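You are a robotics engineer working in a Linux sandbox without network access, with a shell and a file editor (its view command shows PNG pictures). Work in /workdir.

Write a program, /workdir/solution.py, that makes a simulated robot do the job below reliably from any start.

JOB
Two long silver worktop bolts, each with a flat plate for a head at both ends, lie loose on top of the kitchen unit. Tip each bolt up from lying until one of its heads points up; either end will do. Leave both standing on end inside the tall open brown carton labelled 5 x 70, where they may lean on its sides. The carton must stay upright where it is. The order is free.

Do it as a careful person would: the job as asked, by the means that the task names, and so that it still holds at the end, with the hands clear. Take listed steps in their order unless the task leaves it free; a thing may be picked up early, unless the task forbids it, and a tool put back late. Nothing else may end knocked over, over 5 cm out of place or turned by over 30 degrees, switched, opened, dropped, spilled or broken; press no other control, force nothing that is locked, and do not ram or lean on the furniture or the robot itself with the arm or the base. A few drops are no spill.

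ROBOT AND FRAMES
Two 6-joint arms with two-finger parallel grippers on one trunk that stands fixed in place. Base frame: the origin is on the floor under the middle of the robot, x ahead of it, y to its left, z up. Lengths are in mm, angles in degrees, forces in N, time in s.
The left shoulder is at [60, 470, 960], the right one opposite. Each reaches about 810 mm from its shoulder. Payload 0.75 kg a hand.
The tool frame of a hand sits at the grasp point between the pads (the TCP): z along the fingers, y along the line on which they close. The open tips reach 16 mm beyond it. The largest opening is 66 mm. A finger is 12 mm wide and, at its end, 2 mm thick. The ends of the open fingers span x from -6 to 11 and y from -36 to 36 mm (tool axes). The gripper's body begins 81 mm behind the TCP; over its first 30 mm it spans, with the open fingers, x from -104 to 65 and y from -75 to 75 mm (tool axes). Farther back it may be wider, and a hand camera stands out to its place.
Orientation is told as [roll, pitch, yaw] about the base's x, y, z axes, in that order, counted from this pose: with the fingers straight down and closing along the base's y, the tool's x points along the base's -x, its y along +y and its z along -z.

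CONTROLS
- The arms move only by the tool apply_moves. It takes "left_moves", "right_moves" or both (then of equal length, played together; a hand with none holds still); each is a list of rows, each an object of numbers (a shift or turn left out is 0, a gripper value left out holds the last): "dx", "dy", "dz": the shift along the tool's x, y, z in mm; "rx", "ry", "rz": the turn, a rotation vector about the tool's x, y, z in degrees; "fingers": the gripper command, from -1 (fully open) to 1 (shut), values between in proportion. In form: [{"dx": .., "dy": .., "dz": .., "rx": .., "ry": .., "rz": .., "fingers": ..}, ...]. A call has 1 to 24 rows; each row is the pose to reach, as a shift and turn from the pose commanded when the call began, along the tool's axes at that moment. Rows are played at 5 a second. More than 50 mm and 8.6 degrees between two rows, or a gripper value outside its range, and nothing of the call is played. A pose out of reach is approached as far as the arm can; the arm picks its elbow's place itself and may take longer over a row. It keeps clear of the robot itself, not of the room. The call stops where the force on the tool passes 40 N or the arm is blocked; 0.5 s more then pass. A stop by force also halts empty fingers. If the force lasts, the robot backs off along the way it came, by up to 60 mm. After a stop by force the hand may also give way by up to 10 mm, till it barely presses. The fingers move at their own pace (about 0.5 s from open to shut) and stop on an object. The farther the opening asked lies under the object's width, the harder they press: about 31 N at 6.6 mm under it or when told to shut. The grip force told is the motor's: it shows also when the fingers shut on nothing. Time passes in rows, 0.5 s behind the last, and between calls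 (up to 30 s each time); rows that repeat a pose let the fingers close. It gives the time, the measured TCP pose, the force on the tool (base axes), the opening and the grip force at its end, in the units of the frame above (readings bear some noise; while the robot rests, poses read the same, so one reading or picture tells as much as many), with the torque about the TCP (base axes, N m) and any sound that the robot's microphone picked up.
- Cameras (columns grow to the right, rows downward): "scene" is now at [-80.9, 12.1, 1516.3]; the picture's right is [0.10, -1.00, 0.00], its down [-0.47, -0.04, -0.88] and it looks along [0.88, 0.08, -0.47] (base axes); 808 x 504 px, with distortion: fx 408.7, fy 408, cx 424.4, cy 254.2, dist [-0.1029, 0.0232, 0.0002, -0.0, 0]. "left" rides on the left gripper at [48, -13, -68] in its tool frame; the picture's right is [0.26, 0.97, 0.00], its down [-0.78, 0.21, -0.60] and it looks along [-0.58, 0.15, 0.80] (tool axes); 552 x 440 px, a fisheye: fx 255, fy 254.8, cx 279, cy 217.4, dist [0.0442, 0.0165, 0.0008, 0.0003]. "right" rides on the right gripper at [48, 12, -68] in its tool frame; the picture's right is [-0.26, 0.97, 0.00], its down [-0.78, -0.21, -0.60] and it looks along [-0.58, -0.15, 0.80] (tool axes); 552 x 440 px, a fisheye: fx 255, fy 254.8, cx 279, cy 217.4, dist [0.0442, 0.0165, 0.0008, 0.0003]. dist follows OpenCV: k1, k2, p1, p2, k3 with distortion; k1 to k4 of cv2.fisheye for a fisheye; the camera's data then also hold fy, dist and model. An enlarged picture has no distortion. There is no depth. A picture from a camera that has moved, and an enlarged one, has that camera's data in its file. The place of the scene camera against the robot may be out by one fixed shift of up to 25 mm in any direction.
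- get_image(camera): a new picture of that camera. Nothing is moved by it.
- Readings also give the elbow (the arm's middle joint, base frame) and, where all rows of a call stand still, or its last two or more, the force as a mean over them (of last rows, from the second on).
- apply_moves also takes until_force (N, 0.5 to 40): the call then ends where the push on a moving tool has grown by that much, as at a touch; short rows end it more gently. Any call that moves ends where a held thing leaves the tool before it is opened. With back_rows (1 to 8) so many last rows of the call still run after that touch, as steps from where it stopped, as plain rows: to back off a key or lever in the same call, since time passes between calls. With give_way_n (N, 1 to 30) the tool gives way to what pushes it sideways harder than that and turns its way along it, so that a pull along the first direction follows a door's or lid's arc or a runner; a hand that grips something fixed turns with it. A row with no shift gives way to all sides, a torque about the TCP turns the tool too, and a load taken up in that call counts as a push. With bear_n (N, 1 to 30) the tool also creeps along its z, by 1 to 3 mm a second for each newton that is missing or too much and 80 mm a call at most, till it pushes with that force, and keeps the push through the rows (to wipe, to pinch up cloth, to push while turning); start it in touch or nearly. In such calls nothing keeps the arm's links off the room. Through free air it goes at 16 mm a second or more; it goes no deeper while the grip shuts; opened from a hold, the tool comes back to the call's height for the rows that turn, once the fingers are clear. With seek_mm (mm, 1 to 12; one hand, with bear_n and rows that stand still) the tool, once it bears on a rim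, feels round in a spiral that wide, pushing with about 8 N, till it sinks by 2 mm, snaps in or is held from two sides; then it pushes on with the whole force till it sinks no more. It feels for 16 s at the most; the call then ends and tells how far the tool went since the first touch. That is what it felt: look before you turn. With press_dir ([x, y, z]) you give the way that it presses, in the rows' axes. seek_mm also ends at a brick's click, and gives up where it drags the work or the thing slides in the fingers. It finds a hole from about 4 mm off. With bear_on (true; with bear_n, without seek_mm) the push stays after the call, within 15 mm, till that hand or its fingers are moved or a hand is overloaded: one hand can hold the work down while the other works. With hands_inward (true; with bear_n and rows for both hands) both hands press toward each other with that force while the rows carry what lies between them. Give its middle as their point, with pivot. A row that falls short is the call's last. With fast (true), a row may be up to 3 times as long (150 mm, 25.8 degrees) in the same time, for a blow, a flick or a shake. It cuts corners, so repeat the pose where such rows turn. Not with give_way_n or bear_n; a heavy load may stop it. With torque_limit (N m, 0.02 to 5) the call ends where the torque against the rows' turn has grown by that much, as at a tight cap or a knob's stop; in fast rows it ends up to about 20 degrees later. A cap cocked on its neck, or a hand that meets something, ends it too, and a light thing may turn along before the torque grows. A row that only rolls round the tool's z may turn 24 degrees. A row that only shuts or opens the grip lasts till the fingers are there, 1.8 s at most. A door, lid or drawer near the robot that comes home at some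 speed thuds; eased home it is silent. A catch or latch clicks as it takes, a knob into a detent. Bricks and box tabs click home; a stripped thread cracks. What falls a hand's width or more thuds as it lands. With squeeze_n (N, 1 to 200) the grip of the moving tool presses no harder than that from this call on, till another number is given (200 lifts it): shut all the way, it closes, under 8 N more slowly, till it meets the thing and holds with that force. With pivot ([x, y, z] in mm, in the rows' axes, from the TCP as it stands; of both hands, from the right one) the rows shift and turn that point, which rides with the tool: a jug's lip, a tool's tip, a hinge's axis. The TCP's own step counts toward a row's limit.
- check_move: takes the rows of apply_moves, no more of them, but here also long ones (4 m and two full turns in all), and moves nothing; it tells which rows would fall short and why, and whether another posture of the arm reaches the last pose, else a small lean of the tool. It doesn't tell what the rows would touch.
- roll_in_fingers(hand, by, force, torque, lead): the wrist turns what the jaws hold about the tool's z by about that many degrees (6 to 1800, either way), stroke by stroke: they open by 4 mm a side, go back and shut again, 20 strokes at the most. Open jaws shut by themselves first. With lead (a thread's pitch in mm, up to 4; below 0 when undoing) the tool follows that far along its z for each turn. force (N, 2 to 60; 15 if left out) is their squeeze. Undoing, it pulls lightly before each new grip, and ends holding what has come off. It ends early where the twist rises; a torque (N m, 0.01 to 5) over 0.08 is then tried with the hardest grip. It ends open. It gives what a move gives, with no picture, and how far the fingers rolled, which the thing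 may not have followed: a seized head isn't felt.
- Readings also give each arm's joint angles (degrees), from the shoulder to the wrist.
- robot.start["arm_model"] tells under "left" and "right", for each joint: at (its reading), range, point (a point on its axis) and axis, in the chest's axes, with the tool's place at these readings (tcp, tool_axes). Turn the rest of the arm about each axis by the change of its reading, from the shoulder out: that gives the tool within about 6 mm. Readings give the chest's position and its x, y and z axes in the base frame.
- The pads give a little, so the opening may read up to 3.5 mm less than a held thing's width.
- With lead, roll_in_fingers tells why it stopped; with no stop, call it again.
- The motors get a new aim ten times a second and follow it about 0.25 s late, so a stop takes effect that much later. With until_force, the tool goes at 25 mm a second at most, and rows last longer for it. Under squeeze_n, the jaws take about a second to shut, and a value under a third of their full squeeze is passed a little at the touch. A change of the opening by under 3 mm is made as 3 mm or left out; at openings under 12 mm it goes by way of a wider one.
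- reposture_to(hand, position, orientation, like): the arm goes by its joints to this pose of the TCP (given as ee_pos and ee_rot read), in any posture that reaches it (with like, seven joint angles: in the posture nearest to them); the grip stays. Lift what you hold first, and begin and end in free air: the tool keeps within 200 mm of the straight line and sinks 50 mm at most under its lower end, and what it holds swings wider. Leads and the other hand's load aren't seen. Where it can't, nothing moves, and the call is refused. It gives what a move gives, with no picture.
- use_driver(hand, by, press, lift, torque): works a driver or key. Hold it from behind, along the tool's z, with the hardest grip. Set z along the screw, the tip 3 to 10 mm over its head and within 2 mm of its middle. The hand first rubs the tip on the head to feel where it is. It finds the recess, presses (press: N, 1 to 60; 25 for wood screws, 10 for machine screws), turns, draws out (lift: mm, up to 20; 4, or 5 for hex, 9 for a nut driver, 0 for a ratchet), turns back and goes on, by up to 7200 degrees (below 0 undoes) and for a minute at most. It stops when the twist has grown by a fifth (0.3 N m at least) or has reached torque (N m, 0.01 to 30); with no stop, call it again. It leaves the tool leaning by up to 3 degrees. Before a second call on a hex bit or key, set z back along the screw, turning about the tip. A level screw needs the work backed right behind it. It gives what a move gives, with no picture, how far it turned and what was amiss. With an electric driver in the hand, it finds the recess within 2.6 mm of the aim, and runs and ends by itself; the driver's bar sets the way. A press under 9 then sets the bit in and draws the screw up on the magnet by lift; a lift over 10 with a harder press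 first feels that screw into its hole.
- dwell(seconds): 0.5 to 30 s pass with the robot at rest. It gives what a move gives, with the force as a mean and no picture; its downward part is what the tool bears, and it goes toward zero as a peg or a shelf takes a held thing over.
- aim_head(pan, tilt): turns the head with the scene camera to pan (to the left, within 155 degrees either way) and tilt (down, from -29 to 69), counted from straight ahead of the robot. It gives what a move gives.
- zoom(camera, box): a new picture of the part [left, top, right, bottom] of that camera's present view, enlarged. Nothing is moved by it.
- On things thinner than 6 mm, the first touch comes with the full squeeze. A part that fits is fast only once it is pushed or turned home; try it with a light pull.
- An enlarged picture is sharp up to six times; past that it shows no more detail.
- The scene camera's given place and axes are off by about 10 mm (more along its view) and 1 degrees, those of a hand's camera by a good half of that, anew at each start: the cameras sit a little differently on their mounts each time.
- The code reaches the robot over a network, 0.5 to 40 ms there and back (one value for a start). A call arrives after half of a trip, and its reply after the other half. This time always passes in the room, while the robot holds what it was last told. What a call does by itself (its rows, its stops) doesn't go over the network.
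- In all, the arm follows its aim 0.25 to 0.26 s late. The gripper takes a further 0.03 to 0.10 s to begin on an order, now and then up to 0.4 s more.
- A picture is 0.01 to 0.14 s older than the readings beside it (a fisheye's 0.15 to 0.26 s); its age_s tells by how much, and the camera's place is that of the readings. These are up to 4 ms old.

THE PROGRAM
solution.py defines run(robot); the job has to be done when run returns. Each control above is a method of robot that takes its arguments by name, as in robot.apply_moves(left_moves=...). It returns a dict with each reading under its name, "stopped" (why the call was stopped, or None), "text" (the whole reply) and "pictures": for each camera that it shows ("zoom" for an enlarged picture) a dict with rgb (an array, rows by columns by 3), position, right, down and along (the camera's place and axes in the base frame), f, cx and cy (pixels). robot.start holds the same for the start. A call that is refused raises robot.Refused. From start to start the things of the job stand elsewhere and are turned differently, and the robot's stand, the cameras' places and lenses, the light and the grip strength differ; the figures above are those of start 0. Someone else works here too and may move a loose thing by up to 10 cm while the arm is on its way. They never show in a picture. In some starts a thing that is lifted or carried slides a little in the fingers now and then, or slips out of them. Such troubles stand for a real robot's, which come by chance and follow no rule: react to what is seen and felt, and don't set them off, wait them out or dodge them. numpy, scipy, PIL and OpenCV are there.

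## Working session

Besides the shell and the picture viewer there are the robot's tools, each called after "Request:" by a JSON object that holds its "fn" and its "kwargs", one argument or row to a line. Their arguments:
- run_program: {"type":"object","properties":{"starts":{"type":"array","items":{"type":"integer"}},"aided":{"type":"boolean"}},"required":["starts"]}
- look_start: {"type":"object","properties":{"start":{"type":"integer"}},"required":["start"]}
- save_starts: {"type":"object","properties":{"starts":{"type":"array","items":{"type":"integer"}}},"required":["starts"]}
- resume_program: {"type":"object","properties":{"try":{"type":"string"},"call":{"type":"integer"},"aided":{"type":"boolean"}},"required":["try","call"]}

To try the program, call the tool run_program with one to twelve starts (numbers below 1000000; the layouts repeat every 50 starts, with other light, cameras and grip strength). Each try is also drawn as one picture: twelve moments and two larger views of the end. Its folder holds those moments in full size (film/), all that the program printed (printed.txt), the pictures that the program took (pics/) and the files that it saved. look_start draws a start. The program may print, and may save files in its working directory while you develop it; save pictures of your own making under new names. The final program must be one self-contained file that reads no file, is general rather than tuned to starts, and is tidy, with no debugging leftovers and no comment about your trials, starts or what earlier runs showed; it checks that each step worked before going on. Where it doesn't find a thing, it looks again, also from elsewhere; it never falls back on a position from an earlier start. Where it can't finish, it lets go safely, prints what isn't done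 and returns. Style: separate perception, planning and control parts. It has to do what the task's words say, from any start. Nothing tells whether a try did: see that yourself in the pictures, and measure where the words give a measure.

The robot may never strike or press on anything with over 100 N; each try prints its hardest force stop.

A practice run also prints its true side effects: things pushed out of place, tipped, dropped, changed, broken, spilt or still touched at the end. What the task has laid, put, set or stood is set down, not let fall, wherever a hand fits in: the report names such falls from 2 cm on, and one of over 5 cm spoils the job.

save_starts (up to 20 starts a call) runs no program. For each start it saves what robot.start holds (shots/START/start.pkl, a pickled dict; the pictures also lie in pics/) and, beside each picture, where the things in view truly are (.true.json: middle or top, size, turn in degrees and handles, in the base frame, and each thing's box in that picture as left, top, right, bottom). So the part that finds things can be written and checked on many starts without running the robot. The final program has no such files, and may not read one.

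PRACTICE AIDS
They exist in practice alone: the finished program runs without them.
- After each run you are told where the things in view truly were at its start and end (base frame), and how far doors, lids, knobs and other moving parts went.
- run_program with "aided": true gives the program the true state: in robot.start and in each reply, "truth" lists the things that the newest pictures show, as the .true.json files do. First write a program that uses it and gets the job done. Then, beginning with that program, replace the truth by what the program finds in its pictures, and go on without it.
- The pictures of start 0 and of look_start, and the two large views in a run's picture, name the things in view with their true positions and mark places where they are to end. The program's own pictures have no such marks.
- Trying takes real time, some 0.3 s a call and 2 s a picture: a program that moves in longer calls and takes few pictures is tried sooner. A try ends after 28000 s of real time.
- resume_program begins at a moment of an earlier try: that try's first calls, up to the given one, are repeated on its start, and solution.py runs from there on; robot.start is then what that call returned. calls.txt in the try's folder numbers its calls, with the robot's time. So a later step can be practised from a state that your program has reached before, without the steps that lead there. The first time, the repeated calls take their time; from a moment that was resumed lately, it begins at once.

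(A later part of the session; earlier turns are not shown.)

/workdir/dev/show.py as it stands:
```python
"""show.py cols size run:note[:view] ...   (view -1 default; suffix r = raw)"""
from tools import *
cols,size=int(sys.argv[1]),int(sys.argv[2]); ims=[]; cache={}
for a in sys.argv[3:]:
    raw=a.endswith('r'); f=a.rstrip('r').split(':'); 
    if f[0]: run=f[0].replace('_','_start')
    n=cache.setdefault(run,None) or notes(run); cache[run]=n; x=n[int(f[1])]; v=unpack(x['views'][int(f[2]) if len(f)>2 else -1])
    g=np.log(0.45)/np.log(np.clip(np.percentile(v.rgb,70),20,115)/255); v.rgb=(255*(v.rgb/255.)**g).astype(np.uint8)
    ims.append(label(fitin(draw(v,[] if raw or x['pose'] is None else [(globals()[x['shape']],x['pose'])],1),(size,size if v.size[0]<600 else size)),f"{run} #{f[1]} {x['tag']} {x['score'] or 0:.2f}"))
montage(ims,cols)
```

```bash
cd /workdir && sed -n 1,400p runs/024_start112/log.txt | cut -c1-220 | awk 'NR>60 && NR<200'
```

```text
   foot miss [ 2.3 -1.7 -1.3]
lookout left -0.95
#33 c89 t127 peek 0.74 n167 [ -9.1   5.5 -13.4  -3.8  -1.3  -1.5]
#34 c90 t127 standing 0.72 n172 
    support 79 foot 2.9
   vs truth: centre [ 0.2 -0.6  0.3] tilt 83.1 87
#35 c94 t138 carton again 0.85 n177 [-0.2  0.1  0.1 -1.   0.4 -0.1]
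#36 c96 t140 lying 0.68 n181 
pick left 1 -1.23 [0. 0. 0.]
#37 c99 t154 before hand 0.55 n354 [ 11.7  20.6 -10.5  -3.5   1.6  -1.2]
#38 c101 t156 still lying 0.66 n181 
#39 c104 t159 before hand 0.59 n204 [ 4.1 -2.   0.2  0.3  1.  -0.6]
#40 c108 t162 before hand 0.60 n196 [ 0.2 -2.6 -1.5  0.3  0.7 -0.5]
#41 c112 t166 before hand 0.62 n182 [ 0.1 -1.3 -0.5 -0.1  0.3 -0.5]
pinch miss: out, up, aside [ 0.4 -0.3  1.9] 
opening 4.8
   t 171.1 [ 398.   304.4 1035.1] 
Setback: the left arm stopped short: stopped in row 11 (left hand): the held thing left the tool; the commanded pose is now the measured one.
The bolt has slipped out of the fingers.
#42 c117 t177 carton again 0.85 n177 [ 0.1 -0.  -0.  -1.   0.4  0. ]
#43 c121 t181 lying 0.67 n179 
pick left 1 -1.23 [0. 0. 0.]
#44 c124 t194 before hand 0.58 n336 [ 4.1 12.7 -1.1 -3.8  2.4 -1.2]
#45 c126 t197 still lying 0.64 n179 
#46 c129 t200 before hand 0.59 n203 [ 5.9 -3.  -0.2  0.5  1.1 -0.7]
#47 c132 t202 before hand 0.62 n197 [ 0.2 -2.1 -1.4  0.2  0.4 -0.3]
#48 c136 t206 before hand 0.62 n182 [-0.2 -1.5 -0.3  0.   0.1 -0.6]
pinch miss: out, up, aside [-1.6 -1.4  3.1] 
opening 4.8
   t 210.2 [ 398.2  325.5 1029. ] 
Setback: the left arm stopped short: stopped in row 8 (left hand): the held thing left the tool; the commanded pose is now the measured one.
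The bolt has slipped out of the fingers.
#49 c141 t216 carton again 0.84 n177 [ 0.   0.  -0.  -1.   0.4  0. ]
#50 c145 t220 lying 0.49 n180 
#51 c149 t224 lying 0.31 n175 
#52 c157 t232 register 0.86 n182 
#53 c161 t236 lying 0.51 n104 
#54 c165 t240 lying 0.28 n183 
#55 c167 t241 lying 0.34 n190 
#56 c171 t244 lying 0.28 n162 
#57 c177 t251 register 0.86 n172 
#58 c181 t256 lying 0.58 n189 
pick left 1 -1.23 [0. 0. 0.]
#59 c184 t270 before hand 0.59 n352 [ 2.9 11.8  3.3 -2.9  5.6 -0.8]
#60 c186 t273 still lying 0.45 n179 
Setback: the bolt has been moved.
#61 c189 t279 carton again 0.87 n177 [ 0.   0.1 -0.1 -1.   0.4  0. ]
#62 c191 t280 lying 0.48 n179 
#63 c195 t284 lying 0.48 n179 
#64 c199 t288 lying 0.32 n175 
#65 c207 t296 register 0.86 n182 
#66 c211 t300 lying 0.55 n104 
#67 c215 t304 lying 0.29 n183 
#68 c217 t305 lying 0.31 n194 
#69 c221 t308 lying 0.29 n139 
#70 c227 t315 register 0.85 n172 
#71 c231 t320 lying 0.70 n195 
pick left 1 -1.38 [ 0. -5.  0.]
#72 c234 t332 before hand 0.55 n352 [ 6.6 14.  -5.7 -2.7  5.6 -0.5]
#73 c236 t336 still lying 0.47 n179 
Setback: the bolt has been moved.
#74 c239 t342 carton again 0.86 n177 [-0.  -0.1 -0.1 -1.   0.5 -0. ]
#75 c241 t344 lying 0.48 n179 
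#76 c245 t348 lying 0.48 n178 
#77 c255 t359 register 0.86 n182 
#78 c259 t362 lying 0.52 n105 
#79 c263 t366 lying 0.28 n183 
#80 c265 t367 lying 0.34 n194 
#81 c269 t371 lying 0.28 n140 
#82 c275 t378 register 0.85 n172 
#83 c279 t382 lying 0.70 n195 
pick left 1 -1.53 [0. 0. 0.]
#84 c282 t396 before hand 0.59 n340 [ 9.7 11.6 -5.7 -3.3  6.1 -1.2]
#85 c284 t399 still lying 0.47 n179 
Setback: the bolt has been moved.
#86 c287 t405 carton again 0.86 n177 [ 0.  -0.1  0.1 -1.   0.4  0. ]
#87 c289 t407 lying 0.49 n179 
#88 c293 t410 lying 0.48 n180 
#89 c297 t414 lying 0.31 n175 
#90 c305 t422 register 0.85 n182 
#91 c309 t426 lying 0.51 n110 
#92 c313 t429 lying 0.31 n183 
#93 c315 t430 lying 0.33 n194 
#94 c323 t439 register 0.63 n170 
#95 c327 t443 lying 0.57 n182 
pick left 1 -1.53 [  0. -10.   0.]
#96 c330 t455 before hand 0.55 n331 [ 2.5 14.9 -5.8 -2.7  4.9  0.6]
#97 c332 t459 still lying 0.46 n179 
Setback: the bolt has been moved.
#98 c335 t465 carton again 0.86 n177 [-0.  -0.   0.  -1.   0.4  0. ]
#99 c337 t467 lying 0.48 n179 
#100 c341 t470 lying 0.48 n181 
#101 c351 t480 register 0.86 n182 
#102 c355 t484 lying 0.53 n106 
#103 c359 t487 lying 0.30 n183 
#104 c361 t489 lying 0.30 n179 
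#105 c365 t492 lying 0.28 n138 
#106 c371 t498 register 0.86 n172 
#107 c375 t503 lying 0.69 n192 
pick left 1 -1.59 [-0. -0. -9.]
#108 c378 t515 before hand 0.57 n352 [12.4 10.5 -7.1 -2.4  6.8 -0.4]
#109 c380 t518 still lying 0.46 n179 
Setback: the bolt has been moved.
#110 c383 t524 carton again 0.86 n177 [ 0.   0.1  0.1 -1.   0.4  0. ]
#111 c385 t526 lying 0.47 n180 
#112 c389 t529 lying 0.49 n179 
#113 c399 t539 register 0.86 n182 
#114 c403 t543 lying 0.50 n118 
#115 c407 t547 lying 0.33 n186 
#116 c409 t548 lying 0.33 n190 
#117 c413 t552 lying 0.29 n138 
#118 c419 t558 register 0.85 n172 
#119 c423 t562 lying 0.59 n188 
pick left 1 -1.59 [ 0. -0.  9.]
#120 c426 t575 before hand 0.56 n334 [ 4.5 12.  -4.7 -3.2  4.4 -1.2]
#121 c428 t579 still lying 0.47 n179 
Setback: the bolt has been moved.
#122 c431 t585 carton again 0.85 n177 [-0.1 -0.1  0.1 -1.   0.4  0. ]
#123 c433 t587 lying 0.48 n179 
#124 c437 t590 lying 0.50 n179 
#125 c447 t602 register 0.86 n182 
#126 c451 t606 lying 0.45 n140 
#127 c455 t610 lying 0.28 n183 
#128 c457 t611 lying 0.32 n193 
#129 c461 t615 lying 0.29 n142 
#130 c467 t622 register 0.84 n172 
#131 c471 t626 lying 0.69 n193 
pick left 1 -1.65 [-7. -0. -0.]
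#132 c474 t639 before hand 0.56 n352 [ 5.3 13.4 -4.1 -5.3  4.1 -1.4]
#133 c476 t643 still lying 0.48 n179 
Setback: the bolt has been moved.
#134 c479 t649 carton again 0.86 n177 [ 0.1  0.1 -0.  -1.   0.4 -0. ]
#135 c481 t651 lying 0.50 n179 
#136 c485 t654 lying 0.48 n180 
#137 c489 t658 lying 0.31 n175 
#138 c497 t667 register 0.86 n182 
#139 c501 t671 lying 0.53 n105 
#140 c505 t675 lying 0.30 n183 
#141 c507 t676 lying 0.33 n190 
```

View /workdir/runs/024_start112/film.png

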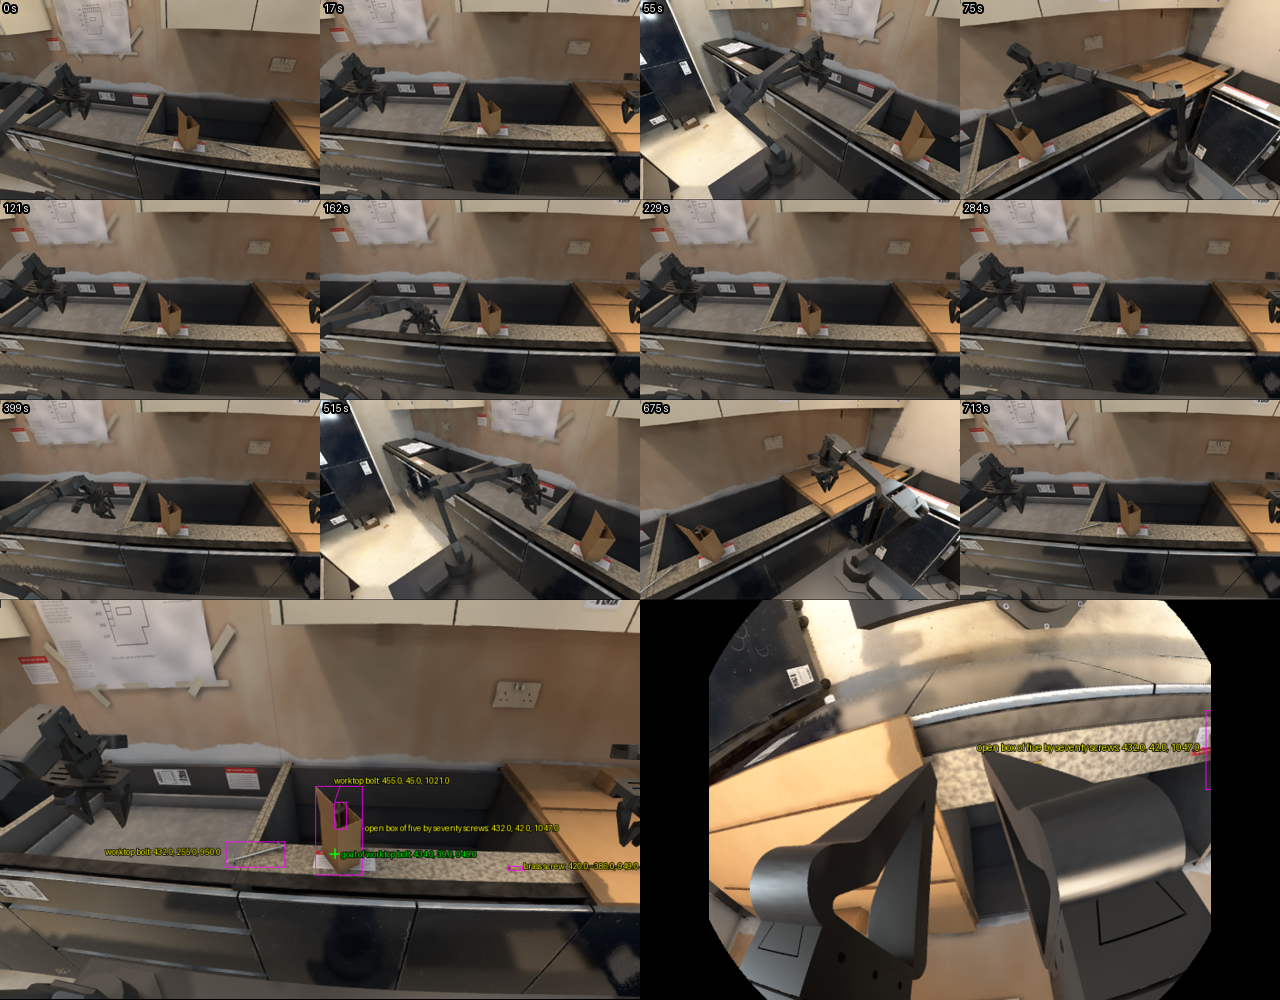

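```bash
cd /workdir/dev && python show.py 3 600 024_112:43 :50 :58 :59:1 :60 :71 && cat ../src/d_finders.py && sed -n 1,80p ../src/c_vision.py
```

```text
# ======================================================================================
# Perception: finding the carton and the bolts in a view
# ======================================================================================

SURE = 0.45             # the share of a thing's outline that must show for it to count as seen
LIKELY = 0.4            # the share that will do for a bolt that is looked at again and again
CLEAR = 0.62            # and the share that rules out a look-alike of the carton
LYING_SUPPORT = 42      # edge points beyond chance that make a lying bolt
STANDING_SUPPORT = 24   # and that make a bolt in the carton
SPARE_SILVER = 230      # square mm: more than a bolt's foot shows, so another bolt's head


def best_fit(shape, views, starts, spread, prior=None, pivot=(0, 0, 0)):
    """The best of several fits, or None."""
    fits = [Fit(shape, views, start, spread, prior, pivot) for start in starts]
    return max(fits, key=lambda fit: fit.support, default=None)


def guess_cartons(view):
    """Places at worktop height, within the arms' reach, whose outline is like the carton's."""
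    seeds = [make_pose([x, y, 930], rot(yaw * Z)) for x in (300, 440, 580)
             for y in range(-450, 451, 150) for yaw in range(0, 360, 15)]
    fits = [Fit(CARTON, [view], pose, [40, 40, 40, 1, 1, 10], reaches=(3, 2, 1.5, 1, 1))
            for pose in sweep(view, CARTON, seeds, 85, 3.5, Z, 16)]
    return [fit.pose for fit in sorted(fits, key=lambda fit: -fit.support)]


def fit_carton(view, place):
    """The upright carton near this place, however it is turned."""
    sight = unit(place + 70 * Z - view.eye)
    seeds = [make_pose(place + depth * sight, rot(yaw * Z))
             for yaw in range(0, 360, 6) for depth in (-90, -45, 0, 45)]
    return best_fit(CARTON, [view], sweep(view, CARTON, seeds, 90, 1.8, None, 16),
                    [40, 40, 40, 1, 1, 10])


def refit(shape, views, pose, shift, turn, pivot=np.zeros(3)):
    """A thing that is within about this shift and turn of a pose. The last view is searched."""
    view, spot = views[-1], make_pose(carry(pose, pivot[None])[0])
    sight = unit(spot[:3, 3] - view.eye)
    turns = grid(*[(0, -0.7, 0.7)] * 3) * turn
    if turn > 5:
        turns = np.vstack([turns, turns[1:] / 2])
    depths = np.arange(-(shift // 10), shift // 10 + 1) * 10 * shift / max(shift, 10)
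    seeds = [moved(spot, depth * sight, vector) @ inv(spot) @ pose
             for vector in turns for depth in depths]
    grain = max(0.5, 1.6 / view.scale(spot[:3, 3]))
    starts = sweep(view, shape, seeds, shift + 4, grain, None, 8, pivot)
    return best_fit(shape, views, starts + [pose], [shift / 2] * 3 + [turn / 2] * 3, pose, pivot)


def camera_fix(view, carton):
    """What puts a view's camera where it sees the carton at its known pose; None if it doesn't."""
    fit = refit(CARTON, [view], carton, 12, 2.5, 100 * Z)
    if fit.score < CLEAR:
        fit = refit(CARTON, [view], carton, 35, 2.5, 100 * Z)
        fit = refit(CARTON, [view], fit.pose, 12, 2.5, 100 * Z)
    note("register", fit, [view], CARTON) #DBG
    return carton @ inv(fit.pose) if fit.score > 0.55 and fit.count > 50 else None


def fit_carton_from_above(views, pose):
    """The carton from close above, where its flat rim is easier to find than the whole of it."""
    rise = CARTON_HEIGHT * Z
    seeds = [pose @ make_pose(rise + depth * Z, rot(yaw * Z))
             for depth in range(-30, 31, 5) for yaw in range(-8, 9, 2)]
    fits = [refit(CARTON, views, mouth @ make_pose(-rise), 5, 6, rise)
            for mouth in sweep(views[-1], MOUTH, seeds, 45, 1.0, pose[:3, 2], 4)]
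    return max(fits, key=lambda fit: fit.support, default=None)


def end_for_end(pose):
    """The pose of a bolt turned round, with its plates in the same two places."""
    return pose @ make_pose(sum(PLATE_X.values()) * X, rot(180 * Z))


def refit_lying_bolt(view, pose):
    """A bolt that lies within a few millimetres of this pose, either way round."""
    starts = [pose, end_for_end(pose)]
    for seed in starts[:2]:
        starts += sweep(view, BOLT, moved(seed, turn=np.outer([-2, 0, 2], Z)), 6, 0.6, Z, 2)
    return best_fit(BOLT, [view], starts, [8, 8, 2, 1, 1, 4])


def fit_lying_bolts(view, centre, reach):
    """Fits of bolts that lie within reach of centre on the level plane through it, best first."""
    fits = []
    for roll, height in ((0, PLATE_HALF[2]), (90, PLATE_HALF[1])):
        middle = centre + height * Z
        seeds = [make_pose(middle, rot(yaw * Z) @ rot(roll * X)) for yaw in range(0, 180, 3)]
        above = view.from_above(middle, reach + BOLT_HALF + 15, 1.3)
        for pose in sweep(above, BOLT, seeds, reach, 1.5, Z, 6):
            fits.append(best_fit(BOLT, [view], [pose, end_for_end(pose)], [10, 10, 3, 2, 2, 4]))
    return sorted(fits, key=lambda fit: -fit.support)


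def tints(view, points):
    """How light, and how yellow for that, the picture is at each of these points."""
    light, _, yellow = view.colours(view.project(points)).T
    return np.array([light, yellow / (light + 16)])


def usual_tint(view, points):
    """The middle tint of those of the points that the picture shows."""
    points = points[view.shows(points)]
    return np.median(tints(view, points), 1) if len(points) > 3 else np.full(2, np.nan)


def wall_tint(view, carton):
    return usual_tint(view, carry(carton, MOUTH.points * 0.93 + (CARTON_HEIGHT - 6) * Z))


def spare_silver(view, carton):
    """Points, a millimetre apart, where the carton's mouth shows silver that is not veiled."""
    across = [np.arange(2 - half, half - 1) for half in CARTON_HALF]
    points = carry(carton, grid(*across, [CARTON_HEIGHT]))
    light, yellow = tints(view, points) / wall_tint(view, carton)[:, None]
    silver = view.shows(points) & (light > 1.1) & (yellow < 0.75)
    return points[binary_opening(silver.reshape(len(across[0]), -1), np.ones((3, 3))).ravel()]


def fit_upper_plates(view, carton):
    """Fits of silver plates at about the height of the carton's rim, best first."""
    tilts = [0 * Z] + [16 * level(side) for side in range(0, 360, 45)]
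    seeds = [carton @ make_pose(height * Z, rot(tilt) @ rot(spin * Z) @ rot(-90 * Y))
             for height in (127, 138) for tilt in tilts for spin in range(0, 180, 7)]
    fits = [Fit(PLATE, [view], pose, [3, 3, 5, 8, 8, 4])
            for pose in sweep(view, PLATE, seeds, CARTON_HALF[0], 0.8, Z, 40)]
    face = grid([PLATE_HALF[0]], (-12, -9, -6, 6, 9, 12), (-5, 0, 5))
    wall, best = wall_tint(view, carton), []
    for fit in sorted(fits, key=lambda fit: -fit.support):
        light, yellow = usual_tint(view, carry(fit.pose, face))
        if (light > 1.1 * wall[0] and yellow < 0.9 * wall[1]
                and sum(gap(fit.pose, other.pose)[0] < 12 for other in best) < 2):
            best.append(fit)
    return best


def stands_in(carton, bolt):
    """Whether a bolt is within the carton's walls, with its foot down by the floor."""
    corners = carry(inv(carton) @ bolt, BOLT.corners)
    within = (np.abs(corners[:, :2]) < CARTON_HALF + 7).all()
    return within and -11 < corners[:, 2].min() < LEDGE_HEIGHT + 10


def fit_standing_bolt(view, carton):
    """The best fit of a bolt on end in the carton, or None. Its upper plate is found first."""
    feet = carry(carton, grid(range(-30, 31, 5), range(-20, 21, 5), [0]))
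    fits = []
    for plate in fit_upper_plates(view, carton)[:5]:
        top, ups = plate.pose[:3, 3], unit(plate.pose[:3, 3] - feet)
        thirds = unit(np.cross(ups, plate.pose[:3, 1]))
        tops = make_pose(top, np.stack([ups, np.cross(thirds, ups), thirds], -1))
        for end, turn in ((1, 0), (-1, 180)):
            pivot = PLATE_X[end] * X
            seeds = tops @ make_pose(axes=rot(turn * Z)) @ make_pose(-pivot)
            fits += [Fit(BOLT, [view], pose, [2, 2, 3, 3, 3, 3], None, pivot)
                     for pose in sweep(view, BOLT, seeds, 1, 0.8, Z, 4, pivot)]
    return max((fit for fit in fits if stands_in(carton, fit.pose)),
               key=lambda fit: fit.support, default=None)


def standing_bolts(view, carton, most):
    """The poses of up to so many bolts in the carton, from a view into it.

    A bolt that leans under another shows too few edges. Its head is then told by its colour.
    """
    found = []
    while len(found) < most:
        fit = fit_standing_bolt(view, carton)
        note("standing", fit, [view], BOLT) #DBG
        if fit: print("    support", round(fit.support), "foot", round(lowest(BOLT, fit.pose) - carton[2, 3], 1)) #DBG
        if not fit or fit.support < STANDING_SUPPORT:
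            silver = spare_silver(view, carton)
            print("    support by silver", len(silver)) #DBG
            if found and len(silver) > SPARE_SILVER:
                found.append(make_pose(silver.mean(0) - PLATE_X[1] * Z, found[0][:3, :3]))
            break
        view.veil(BOLT, fit.pose)
        sight, foot = fit.pose[:3, 3] - view.eye, carry(fit.pose, BOLT.corners)[:, 2].min()
        found.append(moved(fit.pose, sight / sight[2] * (carton[2, 3] + CARD - foot)))
        truth_check(carton, found[-1]) #DBG
    return found


def fit_camera_mount(view):
    """Where a hand's camera truly sits in the tool frame, from its view of the open fingers.

    One fingertip alone fits anywhere along its line of sight, so both lines are searched.
    """
    tips, spread = fingertips_shape(FULL_OPENING), [5, 5, 5, 0.5, 0.5, 0.5]
    seeds = [make_pose(depth * view.pose[:3, 2]) for depth in range(-18, 19, 3)]
    pose = best_fit(tips, [view], sweep(view, tips, seeds, 16, 0.5), spread, np.eye(4)).pose
    sights = [unit(carry(pose, tip)[:4].mean(0) - view.eye) for tip in tips.solids]
    starts = [moved(pose, depth * sight) for sight in sights for depth in range(-12, 13, 2)]
    fit = best_fit(tips, [view], starts, spread, np.eye(4))
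    print("mount", round(fit.score, 2), fit.pose[:3, 3]) #DBG
    return inv(fit.pose) @ view.pose


def fit_held_bolt(views, held, end):
    """A bolt between the fingers (tool frame), which square it up; it may have slid or swung."""
    stub = stub_middle(end)
    pinch = make_pose(carry(held, stub[None])[0] * [1, 0, 1])
    rod = unit(held[:3, 0] * [1, 0, 1])
    axes = rot(np.degrees(np.cross(held[:3, 0], rod))) @ held[:3, :3]
    sight = unit(pinch[:3, 3] - views[-1].eye)

    def seed(swing=0, roll=0, depth=0):
        turned = make_pose(axes=axes @ rot(roll * X))
        return moved(pinch, depth * sight, swing * Y) @ turned @ make_pose(-stub)

    def fit(swings, rolls, turns):
        seeds = itertools.starmap(seed, itertools.product(swings, rolls, (-3, 0, 3)))
        starts = [seed()] + sweep(views[-1], BOLT, seeds, 8, 0.5, None, 8, stub)
        return best_fit(BOLT, views, starts, [3, 0.7, 2.5, *turns], seed(), stub)

    firm = fit([0], range(-10, 11, 5), (5, 0.3, 2))
    loose = fit(range(-90, 41, 5), range(-45, 46, 9), (25, 20, 12))
    return loose if loose.support > firm.support + 20 and loose.score > 0.58 else firm


# ======================================================================================
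# Perception: fitting shapes to the edges in pictures
# ======================================================================================

EDGE_CONTRAST = 1.0     # the step in Lab units per pixel that counts as half an edge
EDGE_BINS = 12          # edge directions that are told apart
CHROMA = 2.0            # weight of colour against brightness
CHANCE = 0.3            # the share of an outline that meets edges by mere chance
MODEL_ERROR = 0.3       # mm by which a rounded edge may miss the model's
SOFT = 2.5              # changes wider than so many pixels are shading, not edges


class View:
    """A picture, its camera, and the things in it that may hide others."""

    def __init__(self, picture):
        axes = np.column_stack([picture[name] for name in ("right", "down", "along")])
        self.pose = make_pose(picture["position"], Rotation.from_matrix(axes).as_matrix())
        self.focal = np.array([picture["f"], picture.get("fy", picture["f"])])
        self.centre = np.array([picture["cx"], picture["cy"]])
        self.lens = np.array(picture.get("dist", np.zeros(5)), float)
        self.fisheye = picture.get("model") == "fisheye"
        self.rgb = np.asarray(picture["rgb"])
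        self.size = np.array(self.rgb.shape[1::-1])
        lab = cv2.cvtColor(self.rgb.astype(np.float32) / 255, cv2.COLOR_RGB2Lab)
        self.lab = cv2.GaussianBlur(lab * np.float32([1, CHROMA, CHROMA]), (0, 0), 0.7)
        self.blockers = []
        self.veiled = np.zeros(self.rgb.shape[:2], np.uint8)
        self.maps = {}

    @property
    def eye(self):
        return self.pose[:3, 3]

    def project(self, points):
        local = (points - self.eye) @ self.pose[:3, :3]
        k = self.lens
        if self.fisheye:
            aside = np.maximum(np.linalg.norm(local[..., :2], axis=-1, keepdims=True), 1e-9)
            a = np.arctan2(aside, local[..., 2:])
            flat = local[..., :2] / aside * a * np.polyval(np.r_[k[3::-1], 1], a * a)
        else:
            flat = local[..., :2] / np.maximum(local[..., 2:], 1e-3)
            r2 = np.minimum((flat ** 2).sum(-1, keepdims=True), 4.0)
            flat = flat * (1 + r2 * (k[0] + r2 * (k[1] + r2 * k[4])))
        return flat * self.focal + self.centre

    def inside(self, pixels, border=3):
        return ((pixels > border) & (pixels < self.size - 1 - border)).all(-1)

    def scale(self, point):
        """Pixels per millimetre at this point."""
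        sight = point - self.eye
        return self.focal[0] / (np.linalg.norm(sight) if self.fisheye else sight @ self.pose[:3, 2])

    def from_above(self, centre, reach, scale):
        """A square of the level plane through centre, redrawn as if looked straight down on."""
        steps = np.arange(-reach, reach, 1 / scale)
        spots = self.project(centre - steps[:, None, None] * X - steps[:, None] * Y)
        rgb = cv2.remap(self.rgb, spots.astype(np.float32), None, cv2.INTER_CUBIC,
                        borderMode=cv2.BORDER_REPLICATE)
        sight = centre - self.eye
        view = View(dict(rgb=rgb, position=self.eye, right=-Y, down=-X, along=-Z,
                         f=-scale * sight[2], cx=scale * (reach + sight[1]),
                         cy=scale * (reach + sight[0])))
        view.blockers = list(self.blockers)
        view.veiled[~self.inside(spots)] = 1
        return view

    def reframe(self, pose):
        """Move the camera and what blocks it to a frame in which the old one has this pose."""
        self.pose = pose @ self.pose
        self.blockers = [(shape, pose @ place, grow) for shape, place, grow in self.blockers]

    def veil(self, shape, pose):
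        """From now on ignore the part of the picture that this thing accounts for."""
        for solid in shape.solids:
            corners = cv2.convexHull(self.project(carry(pose, solid)).round().astype(np.int32))
```

View /workdir/dbg/m.png

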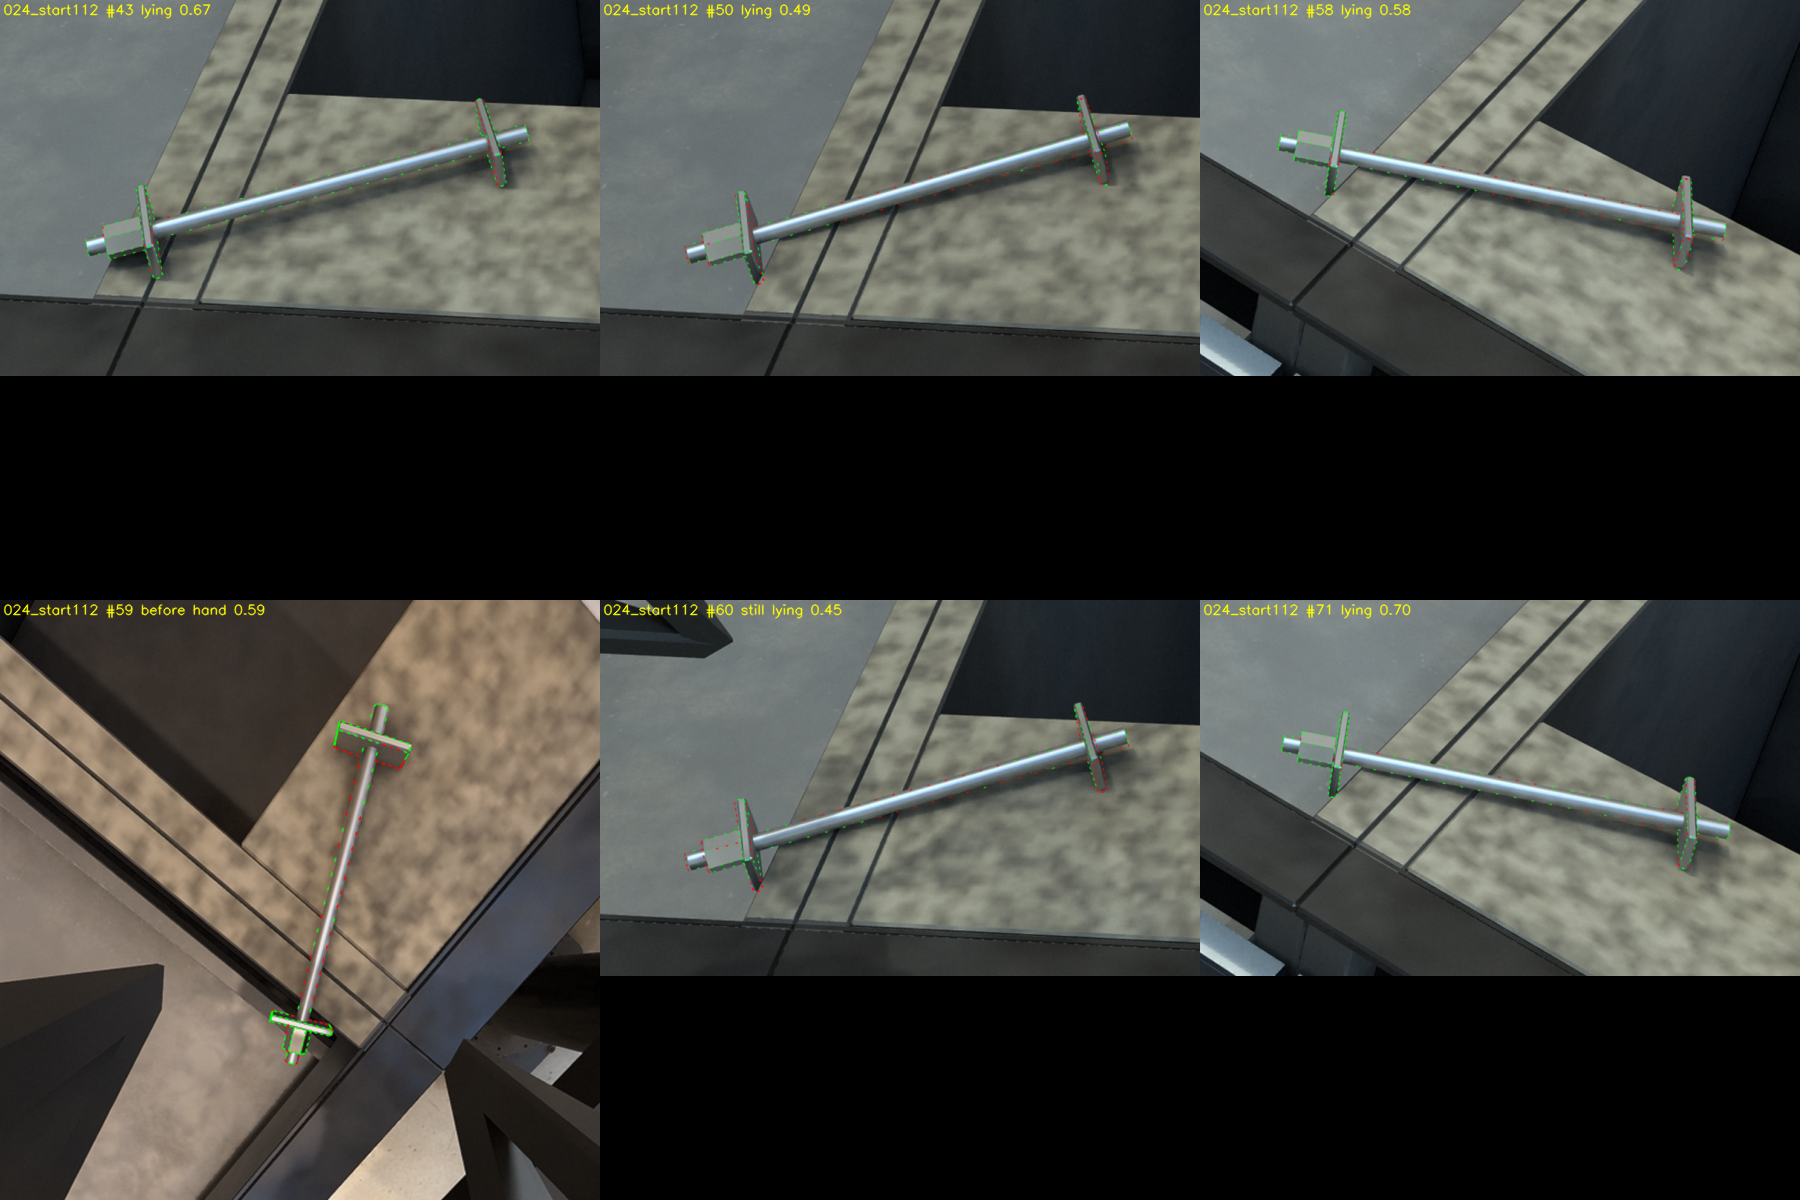

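```bash
cd /workdir/dev && cat tools.py | head -70; cat show.py; cat debug.py; sed -n 130,238p ../src/c_vision.py; grep -h "still lying" ../runs/02[1-4]_*/log.txt | awk '{print $6}' | sort -n | uniq -c | tr '\n' ' '
```

```text
import pickle,glob,time,json,sys
import numpy as np
np.set_printoptions(precision=1,suppress=True,linewidth=170)
LOG=[]
def note(*a): pass
for f in sorted(glob.glob('/workdir/src/*.py')): exec(compile(open(f).read(),f,'exec'))
def draw(view,items,up=1):
    im=view.rgb[:,:,::-1].copy()
    if up!=1: im=cv2.resize(im,None,fx=up,fy=up,interpolation=cv2.INTER_CUBIC)
    for shape,pose in items:
        pts,px,n=view.outline(shape,pose); use=view.inside(px)&view.unblocked(pts)
        if not use.any(): continue
        e,m=view.nearest_edges(px[use],n[use],1.0)
        for p,nn,mm in zip((px[use]+.5)*up-.5,n[use],m):
            t=nn[::-1]*[-1,1]*1.5*up
            cv2.line(im,tuple(np.round((p-t)*16).astype(int)),tuple(np.round((p+t)*16).astype(int)),(0,255,0) if mm>0.4 else (0,0,255),1,cv2.LINE_AA,4)
    return im
def crop(view,im,shape,pose,size,pad=12):
    px=view.project(carry(pose,shape.corners)); lo=np.clip(px.min(0)-pad,0,view.size-20).astype(int); hi=np.clip(px.max(0)+pad,lo+20,view.size).astype(int)
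    k=im.shape[1]/view.size[0]; c=im[int(lo[1]*k):int(hi[1]*k),int(lo[0]*k):int(hi[0]*k)]
    return fitin(c,size)
def fitin(c,size):
    s=min(size[0]/c.shape[1],size[1]/c.shape[0]); c=cv2.resize(c,(max(1,int(c.shape[1]*s)),max(1,int(c.shape[0]*s))),interpolation=cv2.INTER_AREA if s<1 else cv2.INTER_CUBIC)
    return np.pad(c,((0,size[1]-c.shape[0]),(0,size[0]-c.shape[1]),(0,0)))
def montage(ims,cols,out='/workdir/dbg/m.png'):
    ims=list(ims)
    while len(ims)%cols: ims.append(np.zeros_like(ims[0]))
    cv2.imwrite(out,np.vstack([np.hstack(ims[k:k+cols]) for k in range(0,len(ims),cols)]))
def label(im,t): cv2.putText(im,t,(3,14),0,0.45,(0,255,255),1,cv2.LINE_AA); return im
def true_carton(t):
    R=rot(t['yaw']*Z); return make_pose(np.array([*t['centre'][:2],945.])-4*R[:,1],R)
def true_bolt(t): return make_pose(t['centre'],rot(t['yaw']*Z))
def load_pic(f):
    d=json.load(open(f[:-3]+'json')); d['rgb']=cv2.imread(f)[:,:,::-1].copy(); return d

R0=np.diag([-1.,1,-1])
def read_pose(r,side): return make_pose(r[side+'_ee_pos'],Rotation.from_euler('xyz',r[side+'_ee_rot'],degrees=True).as_matrix()@R0)
def unpack(p):
    v=View(dict(rgb=cv2.imdecode(p['jpg'],1),position=p['pose'][:3,3],right=p['pose'][:3,0],down=p['pose'][:3,1],along=p['pose'][:3,2],f=p['focal'][0],fy=p['focal'][1],cx=p['centre'][0],cy=p['centre'][1],dist=p['lens'],model='fisheye' if p['fisheye'] else ''))
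    v.blockers=[(Shape(s),P,g) for s,P,g in p['blockers']]; return v
def notes(run): return pickle.load(open(f'/workdir/runs/{run}/data.pkl','rb'))['notes']
"""show.py cols size run:note[:view] ...   (view -1 default; suffix r = raw)"""
from tools import *
cols,size=int(sys.argv[1]),int(sys.argv[2]); ims=[]; cache={}
for a in sys.argv[3:]:
    raw=a.endswith('r'); f=a.rstrip('r').split(':'); 
    if f[0]: run=f[0].replace('_','_start')
    n=cache.setdefault(run,None) or notes(run); cache[run]=n; x=n[int(f[1])]; v=unpack(x['views'][int(f[2]) if len(f)>2 else -1])
    g=np.log(0.45)/np.log(np.clip(np.percentile(v.rgb,70),20,115)/255); v.rgb=(255*(v.rgb/255.)**g).astype(np.uint8)
    ims.append(label(fitin(draw(v,[] if raw or x['pose'] is None else [(globals()[x['shape']],x['pose'])],1),(size,size if v.size[0]<600 else size)),f"{run} #{f[1]} {x['tag']} {x['score'] or 0:.2f}"))
montage(ims,cols)

import pickle, time
np.set_printoptions(precision=1,suppress=True,linewidth=170)
LOG=[]; NOTES=[]; SETBACKS=[]; STATE={}
class Spy:
    def __init__(s,robot): s.r=robot; s.start=robot.start; s.Refused=robot.Refused; STATE['n']=0; STATE['truth']=robot.start.get('truth'); STATE['spy']=s; STATE['clock']=0
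    def __getattr__(s,name):
        def call(**kw):
            r=getattr(s.r,name)(**kw); STATE['n']+=1
            if r.get('truth'): STATE['truth']=r['truth']
            if 'clock' in r: STATE['clock']=r['clock']
            return r
        return call
def pack(v): return dict(jpg=cv2.imencode('.png',v.rgb)[1],pose=v.pose.copy(),focal=v.focal,centre=v.centre,lens=v.lens,fisheye=v.fisheye,blockers=[(sh.solids,p,g) for sh,p,g in v.blockers])
def note(tag,fit,views,shape,prior=None):
    print(f"#{len(NOTES)} c{STATE['n']} t{STATE['clock']:.0f} {tag}",'none' if not fit else f'{fit.score:.2f} n{fit.count}',offset(fit.pose,prior) if fit and prior is not None else '')
    NOTES.append(dict(tag=tag,pose=fit and fit.pose,score=fit and fit.score,prior=prior,views=[pack(v) for v in views],shape='BOLT' if shape is BOLT else 'CARTON',truth=STATE['truth']))
def truth_check(carton,pose):
    th=STATE['truth']
    if not th: return
    c=[t for t in th if 'box' in t['name']]; bs=[t for t in th if 'bolt' in t['name']]
    if not c or not bs: return
    c=c[0]; R=rot(c['yaw']*Z); C=make_pose(np.array([*c['centre'][:2],945.])-4*R[:,1],R); P=C@inv(carton)@pose
    b=min(bs,key=lambda t:np.linalg.norm(t['centre']-P[:3,3]))
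    print('   vs truth: centre',P[:3,3]-b['centre'],'tilt',round(np.degrees(np.arcsin(abs(P[2,0]))),1),b['tilt'])
def dump(robot): pickle.dump(dict(notes=NOTES,log=LOG,truth=robot.start.get('truth')),open('data.pkl','wb'))
import builtins
LOGF=[]
def print(*a):
    if not LOGF: LOGF.append(open('log.txt','w',buffering=1))
    builtins.print(*a,file=LOGF[0])
    if str(a[0]).startswith(('Setback','Both','Not done')): builtins.print(f"t{STATE['clock']:.0f}",str(a[0])[:110])
        """One shrunk map for each direction, high near the edges that run that way."""
        if shrink not in self.maps:
            detail = self.lab - cv2.GaussianBlur(self.lab, (0, 0), SOFT)
            dx, dy = (cv2.Sobel(detail, -1, *order) / 8 for order in ((1, 0), (0, 1)))
            xx, xy, yy = (cv2.GaussianBlur((a * b).sum(-1), (0, 0), 0.8)
                          for a, b in ((dx, dx), (dx, dy), (dy, dy)))
            usual = np.minimum(cv2.blur(xx + yy, (25, 25)), 30)
            maps = []
            for angle in np.arange(EDGE_BINS) * 2 * np.pi / EDGE_BINS:
                agree = np.maximum((xx - yy) * np.cos(angle) + 2 * xy * np.sin(angle), 0)
                agree *= (agree / (xx + yy + 1e-6)) ** 3 * (1 - self.veiled)
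                agree /= xx + yy + EDGE_CONTRAST ** 2 + 0.3 * usual
                agree = cv2.dilate(agree.astype(np.float32), np.ones((shrink | 1,) * 2))
                agree = cv2.GaussianBlur(agree, (0, 0), 0.7 * shrink)[::shrink, ::shrink]
                maps.append(agree - 0.7 * cv2.blur(agree, (15, 15)))
            self.maps[shrink] = np.array(maps)
        return self.maps[shrink]


def sweep(view, shape, poses, reach, grain, plane=None, keep=6, pivot=np.zeros(3)):
    """Slide each trial pose's outline over the picture, by up to reach, in steps of grain.

    Returns the best unlike poses, best first. They are shifted across the line of sight, or
    within the plane with the given normal, by as much as puts the pivot (a point of the thing)
    where it was found.
    """
    found = []
    for pose in poses:
        origin = carry(pose, pivot[None])[0]
        points, pixels, normals = view.outline(shape, pose)
        scale = view.scale(origin)
        use = view.inside(pixels, -reach * scale / 2)
        if reach < shape.length:
            use &= view.unblocked(points)
        if use.sum() < 20:
            continue
        shrink = max(1, round(grain * scale))
        span = int(reach * scale / shrink) + 1
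        cells = np.round(pixels[use] / shrink).astype(int)
        corner = cells.min(0) - span
        maps = view.edge_maps(shrink)
        top = max(0, -corner.min(), *(cells.max(0) + span + 1 - maps.shape[:0:-1]))
        maps = np.pad(maps, ((0, 0), (top, top), (top, top))) if top else maps
        windows = sliding_window_view(maps, (2 * span + 1,) * 2, (1, 2))
        bins = np.round(np.arctan2(normals[use, 1], normals[use, 0]) * EDGE_BINS / np.pi)
        cells += top - span
        score = windows[bins.astype(int) % EDGE_BINS, cells[:, 1], cells[:, 0]].sum(0)
        score /= np.sqrt(use.sum())
        sight = unit(origin - view.eye)
        normal = sight if plane is None else plane
        ways = np.linalg.svd(normal[None])[2][1:]
        to_ways = np.linalg.inv(view.project(origin + ways) - view.project(origin))
        for _ in range(2):
            row, column = np.unravel_index(score.argmax(), score.shape)
            shift = (np.array([column, row]) - span) * shrink @ to_ways @ ways
            found.append((score[row, column], moved(pose, shift)))
            score[max(0, row - 3):row + 4, max(0, column - 3):column + 4] = -1
    best = []
    for score, pose in sorted(found, key=lambda item: -item[0]):
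        if all(np.greater(gap(pose, other), (4 * grain, 8)).any() for other in best):
            best.append(pose)
            if len(best) == keep:
                break
    return best


class Fit:
    """A thing's pose, drawn onto the edges in one or more views, and how well they bear it out.

    Start is the first guess. The prior is the expected pose; spread tells how far the pivot (a
    point of the thing) may have shifted from there along each axis, and the thing turned.
    """

    def __init__(self, shape, views, start, spread, prior=None, pivot=(0, 0, 0),
                 reaches=(5, 4, 3, 2, 1.5, 1, 1)):
        self.shape, self.views, self.pose = shape, views, start
        pivot = make_pose(pivot)
        prior = (start if prior is None else prior) @ pivot
        stiffness = np.diag(1 / np.square(np.asarray(spread, float)))
        for reach in reaches:
            here = self.pose @ pivot
            slopes, errors, merits = self.match(here[:3, 3], reach)
            weighted = slopes.T * merits / (2 * reach) ** 2
            step = np.linalg.solve(weighted @ slopes + stiffness,
                                   weighted @ errors + stiffness @ offset(prior, here))
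            self.pose = moved(here, step[:3], step[3:]) @ inv(pivot)
        merits = self.match(prior[:3, 3], 1.0)[2]
        strain = offset(prior, self.pose @ pivot)
        self.count = len(merits)
        self.score = merits.sum() / (self.count + 10)
        self.support = (merits - CHANCE).sum() - strain @ stiffness @ strain / 2

    def match(self, centre, reach):
        """For each edge point: how it moves with the pose, how far off its edge is, how clear."""
        slopes, errors, merits = [np.zeros((0, 6))], [[]], [[]]
        for view in self.views:
            points, pixels, normals = view.outline(self.shape, self.pose)
            use = view.shows(points)
            if not use.any():
                continue
            points, pixels, normals = points[use], pixels[use], normals[use]
            coarse = np.clip(MODEL_ERROR * view.scale(centre), 1, 2.5)
            pull = ((view.project(points + 0.1 * np.eye(3)[:, None]) - pixels) * normals).sum(-1)
            pull = pull.T / 0.1 / coarse
            slopes.append(np.c_[pull, np.radians(np.cross(points - centre, pull))])
            error, merit = view.nearest_edges(pixels, normals, reach * coarse)
            errors.append(error / coarse)
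            merits.append(merit)
        return np.vstack(slopes), np.concatenate(errors), np.concatenate(merits)
      1 0.44       1 0.45       2 0.46       3 0.47       1 0.48       1 0.49       1 0.51       1 0.53       1 0.55       1 0.58       3 0.62       2 0.63       2 0.64       2 0.65       4 0.66       7 0.67       7 0.68      10 0.69       9 0.70       9 0.71      14 0.72      14 0.73      19 0.74       3 0.75       4 0.76       4 0.77       1 0.78       2 0.79 
```

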